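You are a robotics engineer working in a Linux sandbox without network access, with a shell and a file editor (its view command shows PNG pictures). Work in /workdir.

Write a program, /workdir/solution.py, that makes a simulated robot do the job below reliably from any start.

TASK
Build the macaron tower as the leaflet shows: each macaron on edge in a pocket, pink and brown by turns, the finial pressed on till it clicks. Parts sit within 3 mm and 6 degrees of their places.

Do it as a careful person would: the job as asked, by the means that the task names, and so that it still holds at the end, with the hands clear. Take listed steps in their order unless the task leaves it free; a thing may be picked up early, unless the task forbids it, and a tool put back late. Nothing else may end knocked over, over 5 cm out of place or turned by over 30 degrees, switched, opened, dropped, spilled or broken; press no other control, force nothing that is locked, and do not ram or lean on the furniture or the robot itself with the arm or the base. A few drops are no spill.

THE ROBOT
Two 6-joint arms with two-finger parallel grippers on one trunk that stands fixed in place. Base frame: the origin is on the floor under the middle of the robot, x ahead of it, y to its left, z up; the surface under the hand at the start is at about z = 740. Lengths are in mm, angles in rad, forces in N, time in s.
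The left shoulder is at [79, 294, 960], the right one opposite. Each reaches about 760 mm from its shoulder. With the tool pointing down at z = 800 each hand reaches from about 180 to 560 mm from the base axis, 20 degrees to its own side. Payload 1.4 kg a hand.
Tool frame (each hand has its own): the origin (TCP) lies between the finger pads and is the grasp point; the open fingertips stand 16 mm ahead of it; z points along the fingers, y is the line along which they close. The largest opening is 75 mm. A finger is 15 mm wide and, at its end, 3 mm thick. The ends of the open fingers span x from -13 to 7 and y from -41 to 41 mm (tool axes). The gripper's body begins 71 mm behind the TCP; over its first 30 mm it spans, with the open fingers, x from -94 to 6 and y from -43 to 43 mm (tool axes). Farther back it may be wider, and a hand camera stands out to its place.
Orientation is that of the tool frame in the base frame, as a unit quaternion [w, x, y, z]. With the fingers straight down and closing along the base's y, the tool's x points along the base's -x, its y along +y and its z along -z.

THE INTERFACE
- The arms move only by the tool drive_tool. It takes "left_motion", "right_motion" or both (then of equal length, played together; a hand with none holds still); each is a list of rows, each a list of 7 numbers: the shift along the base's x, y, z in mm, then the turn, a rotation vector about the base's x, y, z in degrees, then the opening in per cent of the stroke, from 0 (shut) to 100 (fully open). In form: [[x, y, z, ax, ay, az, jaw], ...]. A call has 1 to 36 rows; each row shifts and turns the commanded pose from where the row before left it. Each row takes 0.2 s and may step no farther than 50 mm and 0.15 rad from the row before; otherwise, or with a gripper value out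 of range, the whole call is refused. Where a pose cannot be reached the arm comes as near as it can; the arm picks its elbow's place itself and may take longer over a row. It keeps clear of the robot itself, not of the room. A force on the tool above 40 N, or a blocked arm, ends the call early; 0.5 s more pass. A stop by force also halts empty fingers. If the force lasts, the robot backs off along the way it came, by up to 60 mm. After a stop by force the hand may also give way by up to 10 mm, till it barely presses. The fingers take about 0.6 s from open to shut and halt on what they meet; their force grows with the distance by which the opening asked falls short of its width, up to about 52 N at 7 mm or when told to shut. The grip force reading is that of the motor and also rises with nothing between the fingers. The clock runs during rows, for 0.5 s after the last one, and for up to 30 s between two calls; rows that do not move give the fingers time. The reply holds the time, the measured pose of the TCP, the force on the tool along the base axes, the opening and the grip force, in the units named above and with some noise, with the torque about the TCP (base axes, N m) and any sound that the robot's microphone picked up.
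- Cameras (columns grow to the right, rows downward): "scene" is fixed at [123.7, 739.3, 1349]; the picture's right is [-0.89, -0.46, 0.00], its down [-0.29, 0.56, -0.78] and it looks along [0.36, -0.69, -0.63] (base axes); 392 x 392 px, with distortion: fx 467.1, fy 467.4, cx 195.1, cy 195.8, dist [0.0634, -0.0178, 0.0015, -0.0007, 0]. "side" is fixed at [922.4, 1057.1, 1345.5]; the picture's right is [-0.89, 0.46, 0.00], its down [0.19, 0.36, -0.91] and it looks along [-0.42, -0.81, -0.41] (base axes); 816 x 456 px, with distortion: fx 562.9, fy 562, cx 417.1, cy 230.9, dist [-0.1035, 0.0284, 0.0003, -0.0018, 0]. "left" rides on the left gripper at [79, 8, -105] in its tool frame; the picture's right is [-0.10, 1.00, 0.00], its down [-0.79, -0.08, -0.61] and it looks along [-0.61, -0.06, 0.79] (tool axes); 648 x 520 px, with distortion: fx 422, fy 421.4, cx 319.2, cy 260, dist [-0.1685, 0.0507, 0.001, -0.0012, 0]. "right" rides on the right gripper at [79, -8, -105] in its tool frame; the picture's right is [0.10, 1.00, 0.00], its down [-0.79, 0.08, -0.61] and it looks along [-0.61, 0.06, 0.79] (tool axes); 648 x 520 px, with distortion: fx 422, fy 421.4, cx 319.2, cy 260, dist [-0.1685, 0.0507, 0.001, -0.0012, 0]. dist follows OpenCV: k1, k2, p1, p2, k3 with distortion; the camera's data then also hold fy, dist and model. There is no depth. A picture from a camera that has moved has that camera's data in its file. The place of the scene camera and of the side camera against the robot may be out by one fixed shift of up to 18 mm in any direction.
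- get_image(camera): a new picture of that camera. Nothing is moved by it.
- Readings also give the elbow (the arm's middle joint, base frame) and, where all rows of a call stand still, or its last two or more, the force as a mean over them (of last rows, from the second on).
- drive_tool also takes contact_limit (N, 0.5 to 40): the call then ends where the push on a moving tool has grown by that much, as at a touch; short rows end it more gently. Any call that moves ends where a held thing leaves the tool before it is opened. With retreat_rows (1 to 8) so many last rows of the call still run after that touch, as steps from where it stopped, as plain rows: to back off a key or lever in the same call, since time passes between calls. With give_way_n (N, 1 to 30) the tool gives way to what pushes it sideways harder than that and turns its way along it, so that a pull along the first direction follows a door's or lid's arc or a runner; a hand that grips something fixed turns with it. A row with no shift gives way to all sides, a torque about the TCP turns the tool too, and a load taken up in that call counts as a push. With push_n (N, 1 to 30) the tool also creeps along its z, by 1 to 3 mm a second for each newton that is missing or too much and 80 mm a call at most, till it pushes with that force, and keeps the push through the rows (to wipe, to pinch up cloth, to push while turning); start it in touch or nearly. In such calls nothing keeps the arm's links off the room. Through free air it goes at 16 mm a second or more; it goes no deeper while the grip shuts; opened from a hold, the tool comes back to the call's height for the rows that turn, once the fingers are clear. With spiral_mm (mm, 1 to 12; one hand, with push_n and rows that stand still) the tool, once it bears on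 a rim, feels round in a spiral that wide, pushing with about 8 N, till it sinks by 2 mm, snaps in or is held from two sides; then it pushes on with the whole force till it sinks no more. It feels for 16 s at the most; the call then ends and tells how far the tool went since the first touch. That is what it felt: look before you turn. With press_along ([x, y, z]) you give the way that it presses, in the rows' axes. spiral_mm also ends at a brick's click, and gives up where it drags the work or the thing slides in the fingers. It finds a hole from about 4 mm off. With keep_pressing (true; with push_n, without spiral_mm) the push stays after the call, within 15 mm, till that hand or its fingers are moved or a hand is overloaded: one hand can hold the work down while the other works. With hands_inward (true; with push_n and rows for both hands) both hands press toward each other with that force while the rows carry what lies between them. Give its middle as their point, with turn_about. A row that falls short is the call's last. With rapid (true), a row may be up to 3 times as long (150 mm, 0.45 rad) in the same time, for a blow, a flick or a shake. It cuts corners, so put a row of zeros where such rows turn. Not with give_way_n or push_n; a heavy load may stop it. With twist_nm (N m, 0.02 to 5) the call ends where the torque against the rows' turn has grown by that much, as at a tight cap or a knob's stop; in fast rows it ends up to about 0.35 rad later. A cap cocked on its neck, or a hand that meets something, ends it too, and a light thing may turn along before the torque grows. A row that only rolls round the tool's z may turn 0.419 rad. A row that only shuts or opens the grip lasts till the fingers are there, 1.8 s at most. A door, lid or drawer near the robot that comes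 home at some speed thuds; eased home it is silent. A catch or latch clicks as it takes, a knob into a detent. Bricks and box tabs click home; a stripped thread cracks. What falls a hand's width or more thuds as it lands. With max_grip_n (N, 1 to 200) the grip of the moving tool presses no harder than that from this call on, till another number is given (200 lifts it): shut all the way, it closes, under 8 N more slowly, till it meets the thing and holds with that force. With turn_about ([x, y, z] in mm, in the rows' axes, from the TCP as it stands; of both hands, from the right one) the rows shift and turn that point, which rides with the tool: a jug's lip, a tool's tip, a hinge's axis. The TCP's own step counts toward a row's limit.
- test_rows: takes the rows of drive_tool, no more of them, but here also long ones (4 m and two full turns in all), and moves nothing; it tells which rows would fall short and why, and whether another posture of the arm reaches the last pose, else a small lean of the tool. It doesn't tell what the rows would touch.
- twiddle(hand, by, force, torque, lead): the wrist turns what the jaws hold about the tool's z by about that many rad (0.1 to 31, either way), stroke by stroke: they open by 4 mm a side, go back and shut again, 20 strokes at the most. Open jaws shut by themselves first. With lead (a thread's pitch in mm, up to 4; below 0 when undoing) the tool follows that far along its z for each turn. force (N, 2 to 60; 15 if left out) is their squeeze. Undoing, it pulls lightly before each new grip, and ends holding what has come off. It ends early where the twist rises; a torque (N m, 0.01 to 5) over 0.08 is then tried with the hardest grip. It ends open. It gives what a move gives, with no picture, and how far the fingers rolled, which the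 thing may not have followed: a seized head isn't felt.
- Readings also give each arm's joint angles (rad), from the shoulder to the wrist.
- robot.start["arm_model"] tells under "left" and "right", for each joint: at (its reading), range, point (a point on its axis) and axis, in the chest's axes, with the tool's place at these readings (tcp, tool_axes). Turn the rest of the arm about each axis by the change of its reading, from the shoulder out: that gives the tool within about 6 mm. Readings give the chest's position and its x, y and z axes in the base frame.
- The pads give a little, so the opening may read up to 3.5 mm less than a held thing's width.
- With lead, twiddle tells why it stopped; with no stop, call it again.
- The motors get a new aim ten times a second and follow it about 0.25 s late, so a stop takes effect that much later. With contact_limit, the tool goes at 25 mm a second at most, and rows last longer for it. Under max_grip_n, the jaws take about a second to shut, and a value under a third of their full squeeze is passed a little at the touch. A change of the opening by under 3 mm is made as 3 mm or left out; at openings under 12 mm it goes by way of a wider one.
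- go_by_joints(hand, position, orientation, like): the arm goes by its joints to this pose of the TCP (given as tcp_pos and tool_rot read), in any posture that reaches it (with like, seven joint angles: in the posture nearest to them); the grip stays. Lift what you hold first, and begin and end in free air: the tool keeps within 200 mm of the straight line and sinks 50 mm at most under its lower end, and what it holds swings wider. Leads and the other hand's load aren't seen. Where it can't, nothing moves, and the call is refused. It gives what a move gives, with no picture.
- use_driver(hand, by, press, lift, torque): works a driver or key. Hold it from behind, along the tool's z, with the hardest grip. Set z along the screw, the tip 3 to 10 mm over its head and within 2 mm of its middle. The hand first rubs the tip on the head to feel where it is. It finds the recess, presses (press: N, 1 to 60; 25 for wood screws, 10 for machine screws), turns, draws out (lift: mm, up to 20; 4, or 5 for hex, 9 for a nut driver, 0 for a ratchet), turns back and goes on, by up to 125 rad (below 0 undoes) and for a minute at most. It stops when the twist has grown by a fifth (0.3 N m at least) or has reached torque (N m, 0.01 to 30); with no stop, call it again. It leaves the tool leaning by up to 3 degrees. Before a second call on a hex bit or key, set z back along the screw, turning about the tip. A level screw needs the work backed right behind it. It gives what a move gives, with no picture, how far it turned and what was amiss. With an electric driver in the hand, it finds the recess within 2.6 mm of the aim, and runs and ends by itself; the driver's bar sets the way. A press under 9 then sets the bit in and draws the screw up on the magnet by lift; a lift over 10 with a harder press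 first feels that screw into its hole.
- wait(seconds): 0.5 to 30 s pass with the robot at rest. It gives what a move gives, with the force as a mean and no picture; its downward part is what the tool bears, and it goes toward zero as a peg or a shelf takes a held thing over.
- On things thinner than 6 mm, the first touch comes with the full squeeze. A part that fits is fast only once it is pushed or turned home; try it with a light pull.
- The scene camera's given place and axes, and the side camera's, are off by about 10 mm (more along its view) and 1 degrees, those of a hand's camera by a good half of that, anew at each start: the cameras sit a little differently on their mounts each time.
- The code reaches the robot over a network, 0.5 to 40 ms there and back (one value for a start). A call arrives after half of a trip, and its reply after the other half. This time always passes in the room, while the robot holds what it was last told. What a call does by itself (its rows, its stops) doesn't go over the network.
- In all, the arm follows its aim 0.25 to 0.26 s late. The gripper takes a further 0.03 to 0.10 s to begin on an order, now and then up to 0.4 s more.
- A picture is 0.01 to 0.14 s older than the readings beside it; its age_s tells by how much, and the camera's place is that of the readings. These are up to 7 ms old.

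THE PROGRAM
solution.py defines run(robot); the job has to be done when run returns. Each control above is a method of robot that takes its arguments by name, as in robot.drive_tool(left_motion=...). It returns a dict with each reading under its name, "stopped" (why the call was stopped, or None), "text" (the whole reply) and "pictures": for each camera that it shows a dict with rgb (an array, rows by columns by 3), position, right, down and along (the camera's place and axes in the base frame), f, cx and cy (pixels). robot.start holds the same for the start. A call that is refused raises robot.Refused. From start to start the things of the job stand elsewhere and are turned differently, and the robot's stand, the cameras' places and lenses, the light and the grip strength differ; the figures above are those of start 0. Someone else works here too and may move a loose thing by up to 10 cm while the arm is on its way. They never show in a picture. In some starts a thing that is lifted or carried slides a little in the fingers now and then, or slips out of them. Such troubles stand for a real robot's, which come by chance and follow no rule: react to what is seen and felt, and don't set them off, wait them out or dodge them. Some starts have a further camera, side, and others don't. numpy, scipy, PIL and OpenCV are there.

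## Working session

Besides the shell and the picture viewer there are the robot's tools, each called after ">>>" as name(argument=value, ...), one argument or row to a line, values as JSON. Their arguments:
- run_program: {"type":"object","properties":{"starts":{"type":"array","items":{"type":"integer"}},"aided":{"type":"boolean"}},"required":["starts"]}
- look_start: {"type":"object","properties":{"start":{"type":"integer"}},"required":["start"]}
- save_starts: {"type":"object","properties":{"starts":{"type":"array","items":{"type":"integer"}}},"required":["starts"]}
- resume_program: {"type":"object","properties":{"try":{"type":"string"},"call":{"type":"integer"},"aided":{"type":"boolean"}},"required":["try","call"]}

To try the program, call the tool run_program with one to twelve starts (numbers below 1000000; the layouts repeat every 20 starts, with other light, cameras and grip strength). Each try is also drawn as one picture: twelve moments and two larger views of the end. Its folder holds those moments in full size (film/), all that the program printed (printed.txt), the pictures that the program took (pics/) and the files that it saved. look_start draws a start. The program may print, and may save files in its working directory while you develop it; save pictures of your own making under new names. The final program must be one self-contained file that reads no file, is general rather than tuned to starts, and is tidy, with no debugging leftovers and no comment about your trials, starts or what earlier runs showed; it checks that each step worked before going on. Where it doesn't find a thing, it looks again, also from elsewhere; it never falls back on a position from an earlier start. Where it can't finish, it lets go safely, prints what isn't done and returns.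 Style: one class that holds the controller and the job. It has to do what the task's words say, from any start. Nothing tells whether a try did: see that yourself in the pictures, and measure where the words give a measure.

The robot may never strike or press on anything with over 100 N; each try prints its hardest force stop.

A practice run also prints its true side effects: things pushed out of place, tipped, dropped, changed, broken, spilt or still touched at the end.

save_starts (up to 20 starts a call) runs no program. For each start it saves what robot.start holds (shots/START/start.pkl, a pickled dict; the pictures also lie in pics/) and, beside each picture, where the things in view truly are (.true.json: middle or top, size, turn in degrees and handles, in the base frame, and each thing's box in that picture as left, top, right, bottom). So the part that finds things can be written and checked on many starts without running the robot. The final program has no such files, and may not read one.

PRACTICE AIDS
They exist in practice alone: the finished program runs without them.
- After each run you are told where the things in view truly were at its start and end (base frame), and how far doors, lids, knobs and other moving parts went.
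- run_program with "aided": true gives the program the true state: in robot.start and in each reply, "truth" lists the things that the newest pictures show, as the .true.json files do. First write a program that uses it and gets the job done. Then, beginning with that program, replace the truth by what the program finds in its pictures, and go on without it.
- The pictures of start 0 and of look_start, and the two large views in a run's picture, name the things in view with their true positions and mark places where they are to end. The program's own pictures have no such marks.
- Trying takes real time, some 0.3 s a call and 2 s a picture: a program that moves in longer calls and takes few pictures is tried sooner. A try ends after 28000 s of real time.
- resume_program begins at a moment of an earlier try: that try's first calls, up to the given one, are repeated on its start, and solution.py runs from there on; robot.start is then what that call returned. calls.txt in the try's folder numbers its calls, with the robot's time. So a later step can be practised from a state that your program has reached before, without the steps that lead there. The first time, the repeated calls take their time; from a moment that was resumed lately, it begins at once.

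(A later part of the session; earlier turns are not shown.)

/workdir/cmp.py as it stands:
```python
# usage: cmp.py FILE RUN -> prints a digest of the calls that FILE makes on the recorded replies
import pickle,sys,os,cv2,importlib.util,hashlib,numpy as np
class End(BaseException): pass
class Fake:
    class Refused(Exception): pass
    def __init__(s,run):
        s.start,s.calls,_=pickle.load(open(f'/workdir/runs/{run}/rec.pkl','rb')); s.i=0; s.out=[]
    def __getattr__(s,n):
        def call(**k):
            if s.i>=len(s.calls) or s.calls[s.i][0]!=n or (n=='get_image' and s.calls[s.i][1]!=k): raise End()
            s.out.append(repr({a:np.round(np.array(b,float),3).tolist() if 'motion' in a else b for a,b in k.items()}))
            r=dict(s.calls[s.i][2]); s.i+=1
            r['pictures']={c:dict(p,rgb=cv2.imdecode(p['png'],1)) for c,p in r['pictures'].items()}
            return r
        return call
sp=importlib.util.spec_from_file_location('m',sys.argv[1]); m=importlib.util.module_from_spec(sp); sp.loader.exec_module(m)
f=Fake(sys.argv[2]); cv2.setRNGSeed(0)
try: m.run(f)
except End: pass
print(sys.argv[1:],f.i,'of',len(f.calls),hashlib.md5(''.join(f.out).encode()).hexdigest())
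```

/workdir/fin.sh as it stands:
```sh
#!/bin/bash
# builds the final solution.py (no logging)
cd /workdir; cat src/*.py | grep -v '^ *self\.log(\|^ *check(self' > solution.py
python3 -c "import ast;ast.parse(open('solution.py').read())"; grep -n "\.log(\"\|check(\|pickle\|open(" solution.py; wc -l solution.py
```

View /workdir/v/a.jpg

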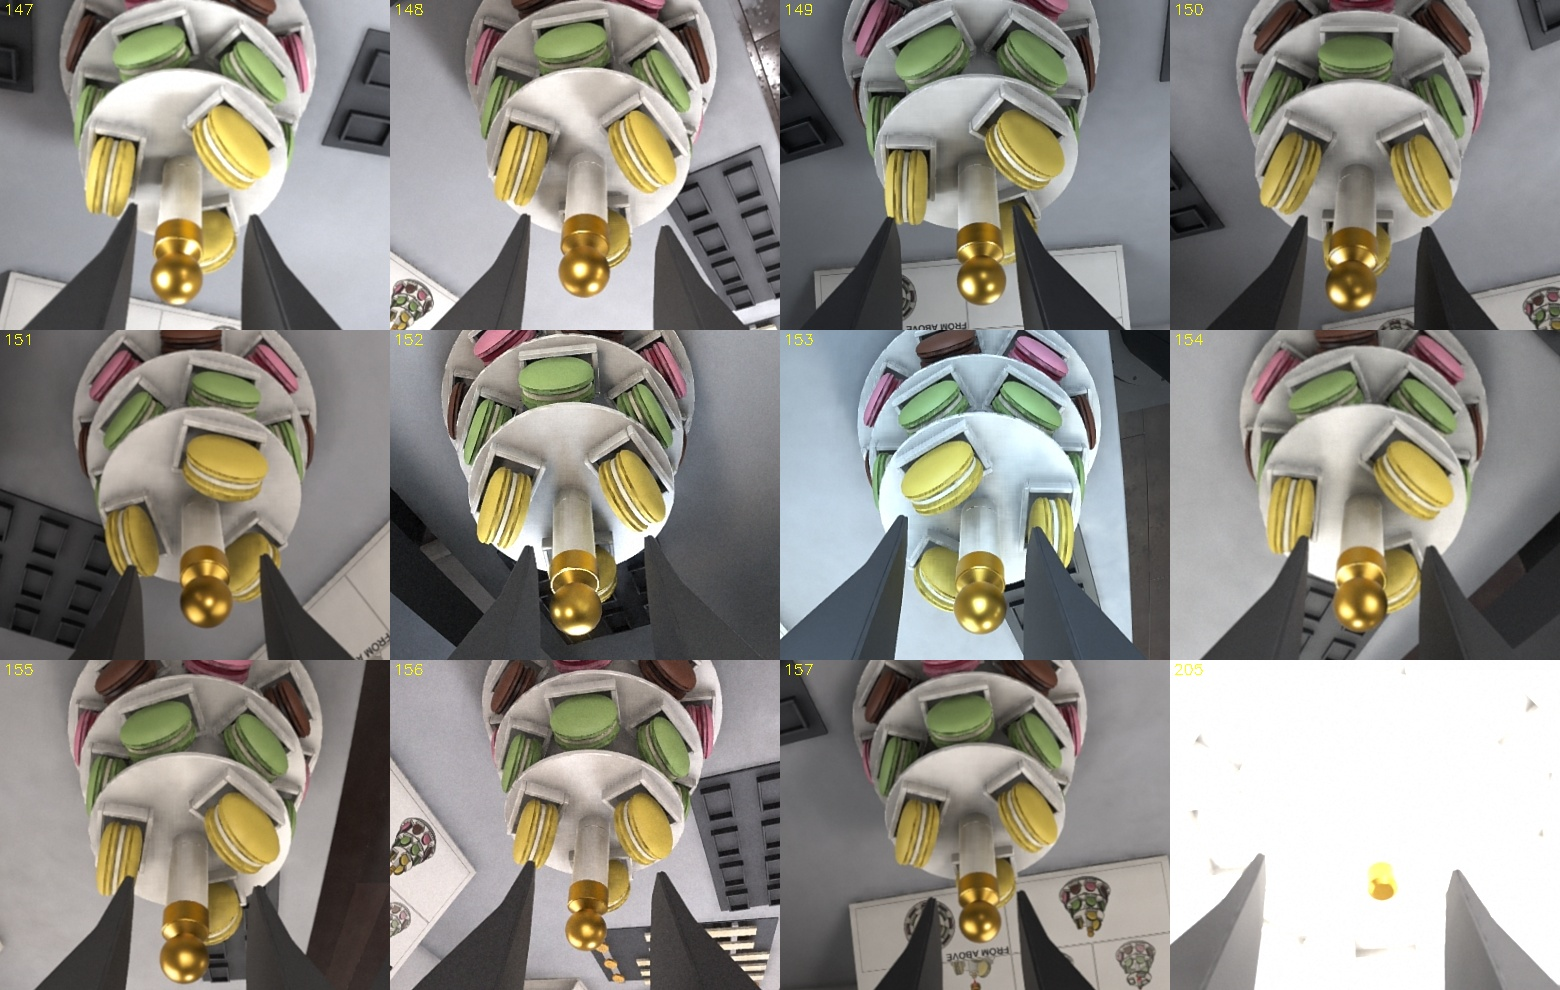

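```bash
cd /workdir && ./fin.sh && python3 lint.py 120 | grep -v nodoc; wc -l solution.py; awk 'length>120' solution.py | head
```

```text
1750 solution.py
never called run
never called __init__
const once MORPH_ELLIPSE
const once INTER_LINEAR
const once CC_STAT_AREA
const once MORPH_CLOSE
const once KMEANS_PP_CENTERS
const once BORDER_CONSTANT
const once TERM_CRITERIA_MAX_ITER
const once BORDER_REPLICATE
attrs never read {'identity'}
Counter({110: 127, 120: 11})
1750 solution.py
```

```bash
cd /workdir && export OMP_NUM_THREADS=1 && cp solution.py old/final_050.py && timeout 560 python3 cmp.py solution.py 049_start147 2>&1 | tail -8
```

```text
The tower is built.
['solution.py', '049_start147'] 533 of 533 acfb1cf547bd921c51b61b7ea720606f
```

```bash
cd /workdir && sed -n 1,330p solution.py
```

```text
"""Builds the macaron tower of the leaflet with two soft arms and their hand cameras.

Lengths are in mm, angles in rad and poses are 4 x 4 matrices. Every part is a body of
revolution about its own z axis. The joint readings only bring a hand near its work: each
grasp and each placing is steered by fitting the known shapes to that hand's pictures.
"""
import itertools
from copy import copy
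from types import SimpleNamespace

import cv2
import numpy as np
from numpy.linalg import inv, norm
from scipy.optimize import least_squares

X, Y, Z = np.eye(3)
DEG = np.pi / 180


def record(**fields):
    """A bundle of fields that equals only itself."""
    return SimpleNamespace(identity=object(), **fields)


def frame(turn=(0, 0, 0), place=(0, 0, 0)):
    """A pose from a rotation vector (or matrix) and a position."""
    pose = np.eye(4)
    turn = np.asarray(turn, float)
    pose[:3, :3] = turn if turn.ndim == 2 else cv2.Rodrigues(turn)[0]
    pose[:3, 3] = place
    return pose


def shift(*place):
    return frame(place=np.ravel(place))


def gap(a, b):
    """Shift and turn, along the outer axes, that lead from pose a to pose b."""
    return np.r_[b[:3, 3] - a[:3, 3], cv2.Rodrigues(b[:3, :3] @ a[:3, :3].T)[0].ravel()]


def moved(pose, step):
    """The pose after such a shift and turn."""
    return frame(frame(step[3:])[:3, :3] @ pose[:3, :3], pose[:3, 3] + step[:3])


def apply(pose, points):
    return np.asarray(points, float) @ pose[:3, :3].T + pose[:3, 3]


def unit(v):
    return v / (norm(v, axis=-1, keepdims=True) + 1e-12)


def heading(v):
    return np.arctan2(v[1], v[0])


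def wrap(angle, period=2 * np.pi):
    return (angle + period / 2) % period - period / 2


def pointing(place, yaw=0.0, lean=0.0, roll=0.0):
    """Tool pose with the fingers down and tipped by lean toward yaw; unrolled, its camera trails behind."""
    return shift(place) @ frame(yaw * Z) @ frame((np.pi - lean) * Y) @ frame(-roll * Z)


def lying(place, yaw):
    """Pose of a body whose axis is level and points along yaw."""
    return shift(place) @ frame(yaw * Z) @ frame(np.pi / 2 * Y)


def levelled(pose):
    """The same body, spun about its axis so that its y axis is level."""
    return pose @ frame(np.arctan2(-pose[2, 1], -pose[2, 0]) * Z)


def spins(notch):
    """All turns about z by multiples of this angle."""
    return np.array([frame(a * Z) for a in np.arange(0, 2 * np.pi - 0.01, notch)])


def around(pose):
    """The pose, shifted by a little and by some more to all sides."""
    return [shift(apply(turn, far * X)) @ pose for far in (15, 24) for turn in spins(np.pi / 4)]


def spun_like(pose, like, notch):
    """The upright pose, spun by the multiple of notch that brings it nearest to like."""
    turn = heading(like[:, 0]) - heading(pose[:, 0])
    return pose @ frame((turn - wrap(turn, notch)) * Z)


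def aligned(pose, goal):
    """The body at the goal's place and along the goal's axis, either way round, turned as little as can be."""
    axis = goal[:3, 2] * np.sign(goal[:3, 2] @ pose[:3, 2])
    normal = np.cross(pose[:3, 2], axis)
    return moved(pose, np.r_[goal[:3, 3] - pose[:3, 3], unit(normal) * np.arctan2(norm(normal), pose[:3, 2] @ axis)])


def blur(image, sigma):
    return cv2.GaussianBlur(image, (0, 0), sigma)


def sample(image, pixels):
    """Image values between the pixels."""
    at = np.clip(pixels, -9, 9999).astype(np.float32).reshape(-1, pixels.shape[-2], 2)
    values = cv2.remap(image, at, None, cv2.INTER_LINEAR, borderMode=cv2.BORDER_REPLICATE)
    return values.reshape(pixels.shape[:-1] + image.shape[2:])


def solid(*profile):
    """A convex body of revolution from its (radius, height) corners, listed upward."""
    corners = np.array([(0, profile[0][1]), *profile, (0, profile[-1][1])], float)
    sides = np.diff(corners, axis=0)
    normals = unit(sides @ [[0, -1], [1, 0]])
    ring = np.exp(2j * np.pi * np.arange(48) / 48)
    skin = np.array([(r * at.real, r * at.imag, z) for r, z in profile for at in ring])
    return record(normals=normals, offsets=(normals * corners[:-1]).sum(1), skin=skin, size=norm(corners, axis=1).max())


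def post(radius, low, high):
    return solid((radius, low), (radius, high))


def ball(radius, height):
    return solid(*[(radius * np.cos(a), height + radius * np.sin(a)) for a in np.linspace(-1.45, 1.45, 13)])


def fixture(name, place, *bodies):
    """Something that is only in the way."""
    return record(name=name, colour=None, pose=shift(place), parts=bodies, solids=bodies)


def barrier(name, edge, toward, *profiles):
    """A straight obstacle, as the side of a huge round one; each profile lists (overhang, height) corners."""
    huge = 1e6
    bodies = [solid(*[(huge + out, z) for out, z in corners]) for corners in profiles]
    return fixture(name, edge - huge * toward, *bodies)


class TowerBuilder:
    """Holds what is known of the arms and of the things on the table, moves the arms and does the job."""

    STROKE, HOVER = 75.0, 42.0  # the widest opening; how far over its work a hand arrives
    PARKED = np.array([0, -0.3, 1.15, 0.45, np.pi / 2, 0])  # an arm raised high above the other one's work
    LEVER = np.array([450.0, 320, 210, 150, 255, 256])  # how much a rad of each joint counts as travel

    FEEL, PRESS = 7, 30  # the pushes in N that set a part on its peg and that click the finial home
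    BEARING = 17  # an upward force in N that the joints' friction doesn't explain
    EASE, NOTCH = 3.0, 7.5 * DEG  # how far each finger backs off to let go; the step between the grasps that are tried
    REGRASP, HOPELESS = 2.5, 30.0  # in the planner's costs: putting a thing down on the way; a way not worth trying

    # The tiers, measured from the top of their plates. Pockets lie on a ring, the first one along x. Turned by
    # any multiple of its notch, a tier has a pocket in line with a pink one and one of each tier between.
    TIERS = {"large tier": dict(pockets=8, ring=76.0, rim=98.0, base=26.0, notch=360 * DEG, colours=("pink", "brown")),
             "medium tier": dict(pockets=6, ring=56.0, rim=77.0, base=4.0, notch=30 * DEG, colours=("green",)),
             "small tier": dict(pockets=3, ring=39.0, rim=60.0, base=4.0, notch=60 * DEG, colours=("yellow",))}
    POCKET, WALL, WALL_TOP = (12.2, 19.4), 2.5, 9.0  # inner half sizes along and across the ring's radius
    PLAY = np.array([0, 2.4, 1.0])  # of a macaron in its pocket: down, along and across
    COLUMN, COLUMN_TOP, PEG_TOP = 11.0, 52.0, 64.0
    PEG = record(parts=[solid((5.9, 52.5), (5.9, 62.6), (3.9, 64.6))])  # as its gold shows above the column
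    ROCK = 3.5 * DEG  # how far a tier tilts on its peg under an uneven load
    RADIUS, THICK, TRAY_FLOOR = 20.5, 22.0, 4.0  # of a macaron, and where it stands in its tray
    KNOB, FINIAL = 11.75, 38.2  # the radius and the length of the finial
    CROSSBAR = 166  # how far the trunk's crossbar, which overhangs the table, reaches forward
    LEAFLET = 420  # its width; it stands behind the parts and leans away
    SPACING, SIGHT = 1.2, 600  # between the points at which an outline is looked for; how far off things can be told
    DOUBT = (8, 8, 6, 0.02, 0.02, 0.1)  # how far a thing usually is shifted and turned from where it was last seen
    COUNTS = {"pink": 4, "brown": 4, "green": 6, "yellow": 3, "gold": 1}
    HUES = {"pink": 16 * DEG, "brown": 41 * DEG, "gold": 70 * DEG, "yellow": 78 * DEG, "green": 112 * DEG}

    # A finger's cross sections: tool z, x of its far edge, thickness. Its near side is flat.
    FINGER = np.array([(16, -3.5, 1.0), (-16.8, -29.2, 6.7), (-45, -51.3, 18.2), (-60, -80, 22.5)])
    FINGER_SIDE = 6.0

    def __init__(self, robot):
        self.robot = robot
        self.reply = robot.start
        self.random = np.random.default_rng(0)
        self.table = 740.0
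        self.left, self.right = self.arms = [self.make_arm(hand) for hand in ("left", "right")]
        self.tiers = [self.make_tier(name) for name in self.TIERS]
        self.parts, self.tower, self.trays, self.missing, self.sightings = [], [], [], [], []
        chest = robot.start["chest position"][2]
        self.trunk = [barrier("crossbar", self.CROSSBAR * X, X, [(0, chest - 157), (0, chest - 87)])]
        self.trunk += [fixture("shoulder", arm.base, post(48, -46, 90)) for arm in self.arms]
        self.room, self.leaflet, self.area, self.home = [], None, None, None
        self.way, self.shunned, self.clicked = None, [], False

    @property
    def things(self):
        """All that is known to stand around."""
        known = self.tiers + self.parts + self.trays + self.trunk + self.room
        return [thing for thing in known if thing.pose is not None and thing not in (self.left.held, self.right.held)]

    @property
    def top(self):
        """The highest tier of the tower so far."""
        return [tier for tier in self.tiers if tier in self.tower][-1]

    # ---------------------------------------------------------------- arm model

    def make_arm(self, hand):
        """The arm's chain, laid out at the posture where its forearm and tool point straight ahead."""
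        start = self.robot.start
        model, used = start["arm_model"][hand], [0, 1, 3, 4, 5, 6]
        chest = np.array(start["chest position"])
        at, axes = np.array(model["at"])[used], unit(np.array(model["axis"])[used])
        points = np.array(model["point"])[used] + chest
        zero = np.array([0, 0, np.pi / 2, 0, np.pi / 2, 0])
        turned, pivots, signs = np.eye(4), [], []
        for point, axis, angle, along in zip(points, axes, zero - at, (Z, Y, Y, Y, Z, X)):
            pivots.append(apply(turned, point))
            signs.append(np.sign(turned[:3, :3] @ axis @ along))
            turned = turned @ shift(point) @ frame(axis * angle) @ shift(-point)
        pivots.append(apply(turned, np.array(model["tcp"]) + chest))
        pivots[4] = pivots[5] = np.array([pivots[4][0], pivots[4][1], pivots[5][2]])
        arm = record(name=hand, side=1 if hand == "left" else -1, base=pivots[0], zero=zero,
                     links=np.diff(pivots, axis=0) * [1, 0, 1], signs=np.array(signs),
                     limits=np.array(model["range"])[used], errors=np.zeros(16),
                     held=None, grasp=None, origin=None, jaw=self.STROKE, width=start[hand + "_width"])
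        arm.q = self.solve(arm, self.read_pose(arm, start))
        arm.mount = inv(self.read_pose(arm, start)) @ self.camera_pose(start["pictures"][hand])
        arm.eye, arm.optics = arm.mount.copy(), self.optics(start["pictures"][hand])
        return arm

    @staticmethod
    def read_pose(arm, reply):
        w, *v = reply[arm.name + "_tool_rot"]
        return frame(2 * np.arctan2(norm(v), w) * unit(np.array(v)), reply[arm.name + "_tcp_pos"])

    @staticmethod
    def camera_pose(picture):
        u, _, v = np.linalg.svd(np.array([picture["right"], picture["down"], picture["along"]]).T)
        return frame(u @ v, picture["position"])

    @staticmethod
    def chain(arm, q):
        """Tool pose, joint axes and joint places of the ideal arm at the joint angles q."""
        turn, place, axes, places = np.eye(3), arm.base, [], []
        for axis, sign, angle, link in zip((Z, Y, Y, Y, Z, X), arm.signs, q - arm.zero, arm.links):
            axes.append(turn @ axis * sign)
            places.append(place)
            turn = turn @ cv2.Rodrigues(axis * sign * angle)[0]
            place = place + turn @ link
        return frame(turn @ np.array([[0, 0, 1], [0, 1, 0], [-1, 0, 0]]), place), np.array(axes), np.array(places)

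    @staticmethod
    def solve(arm, tool):
        """Joint angles of the ideal arm for a tool pose; beyond its reach the elbow is straight."""
        turn = tool[:3, :3] @ np.array([[0, 0, -1], [0, 1, 0], [1, 0, 0]])
        wrist = tool[:3, 3] - turn @ arm.links[5] - arm.base
        yaw = heading(wrist)
        c, s = np.cos(yaw), np.sin(yaw)
        rest = np.array([[c, s, 0], [-s, c, 0], [0, 0, 1]]) @ turn
        pitch = np.arctan2(-rest[2, 0], rest[0, 0])
        offset, upper, fore, last = arm.links[:4, 0] - 1j * arm.links[:4, 2]
        span = np.hypot(*wrist[:2]) - 1j * wrist[2] - offset - last * np.exp(1j * pitch)
        bend = (abs(span) ** 2 - abs(upper) ** 2 - abs(fore) ** 2) / (2 * abs(upper) * abs(fore))
        elbow = np.arccos(min(max(bend, -1), 1)) - np.angle(fore / upper)
        shoulder = np.angle(span) - np.angle(upper + fore * np.exp(1j * elbow))
        angles = [yaw, wrap(shoulder), elbow, wrap(pitch - shoulder - elbow), np.arcsin(min(max(rest[1, 0], -1), 1)),
                  np.arctan2(-rest[1, 2], rest[1, 1])]
        return arm.zero + arm.signs * angles

    @staticmethod
    def slack(arm, q):
        """How far the joints are from their limits, and the elbow from being straight."""
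        return min((q - arm.limits[:, 0]).min(), (arm.limits[:, 1] - q).min(), (q[2] - 0.55) / 2)

    def weight_torques(self, arm, q):
        """Roughly what gravity asks of the four joints that sag, in N m, beyond a middling posture."""
        tool, axes, places = self.chain(arm, q)
        masses = np.array([1.3, 1.0, 0.5, 0.9])
        middles = np.array([places[1:3].mean(0), places[2:4].mean(0), places[4], apply(tool, (-35, 0, -100))])
        levers = [masses[first:] @ (middles[first:] - places[first + 1]) for first in range(4)]
        torques = np.array([axis[1] * lever[0] - axis[0] * lever[1] for axis, lever in zip(axes[1:], levers)]) / 102
        return torques - [8.5, 4.5, 0, 0]

    def misreading(self, arm, q, errors):
        """True minus read joint angles: an offset for each joint, and the sag under gravity."""
        return errors[:6] + np.r_[0, errors[6:10] * self.weight_torques(arm, q), 0]

    def hand_at(self, arm, q=None, errors=None):
        """Where the fingers truly are at these readings."""
        q, errors = arm.q if q is None else q, arm.errors if errors is None else errors
        return self.chain(arm, q + self.misreading(arm, q, errors))[0] @ frame(errors[13:], errors[10:13])

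    def readings_for(self, arm, hand):
        """The readings at which the fingers truly are at this pose."""
        true = self.solve(arm, hand @ inv(frame(arm.errors[13:], arm.errors[10:13])))
        return true - self.misreading(arm, true - arm.errors[:6], arm.errors)

    # ---------------------------------------------------------------- motion

    def drive(self, arm, steps, jaw=None, **options):
        """Sends the steps as rows, cut to length; a stop that no option asked for is an error."""
        arm.jaw = arm.jaw if jaw is None else float(np.clip(jaw, 0, self.STROKE))
        rows = []
        for step in np.array(steps, float):
            parts = int(max(norm(step[:3]) / 48, norm(step[3:]) / 0.145)) + 1
            row = np.r_[step[:3] / parts, step[3:] / parts / DEG, arm.jaw / self.STROKE * 100]
            rows += [row.tolist()] * parts
        for first in range(0, len(rows), 36):
            self.reply = self.robot.drive_tool(**{arm.name + "_motion": rows[first:first + 36]}, **options)
            arm.q, arm.width = self.solve(arm, self.read_pose(arm, self.reply)), self.reply[arm.name + "_width"]
            self.clicked |= any(sound in str(self.reply.get("heard")) for sound in ("snap", "click"))
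            if self.reply["stopped"] and not {"contact_limit", "push_n"} & set(options):
                raise RuntimeError(f"the {arm.name} arm was stopped: {self.reply['stopped']}")

    def follow(self, arm, path, pace=36.0, rest=2, **options):
        """Runs through these readings from where the arm is, easing in and out; pace is in mm a row."""
        path = np.array([arm.q, *path])
        lengths = np.r_[0, np.cumsum(norm(np.diff(path, axis=0) * self.LEVER, axis=1) + 1e-6)]
        count = int(lengths[-1] / pace) + 3
        speeds = np.minimum(np.minimum(np.arange(1, count + 1), np.arange(count, 0, -1)), 3)
        marks = np.r_[0, np.cumsum(speeds)] / speeds.sum() * lengths[-1]
        poses = [self.chain(arm, q)[0] for q in np.array([np.interp(marks, lengths, angles) for angles in path.T]).T]
        self.drive(arm, [gap(a, b) for a, b in zip(poses, poses[1:])] + [np.zeros(6)] * rest, **options)

    def straight(self, arm, start, goal):
        """Readings along the straight line between two poses of the hand."""
        step = gap(start, goal)
        count = int(norm(step[:3]) / 12 + norm(step[3:]) / 0.1) + 1
        return [self.readings_for(arm, moved(start, step * at / count)) for at in range(1, count + 1)]

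    def raised(self, pose, height):
        """The pose that much higher; from under the crossbar the way up slants forward."""
```

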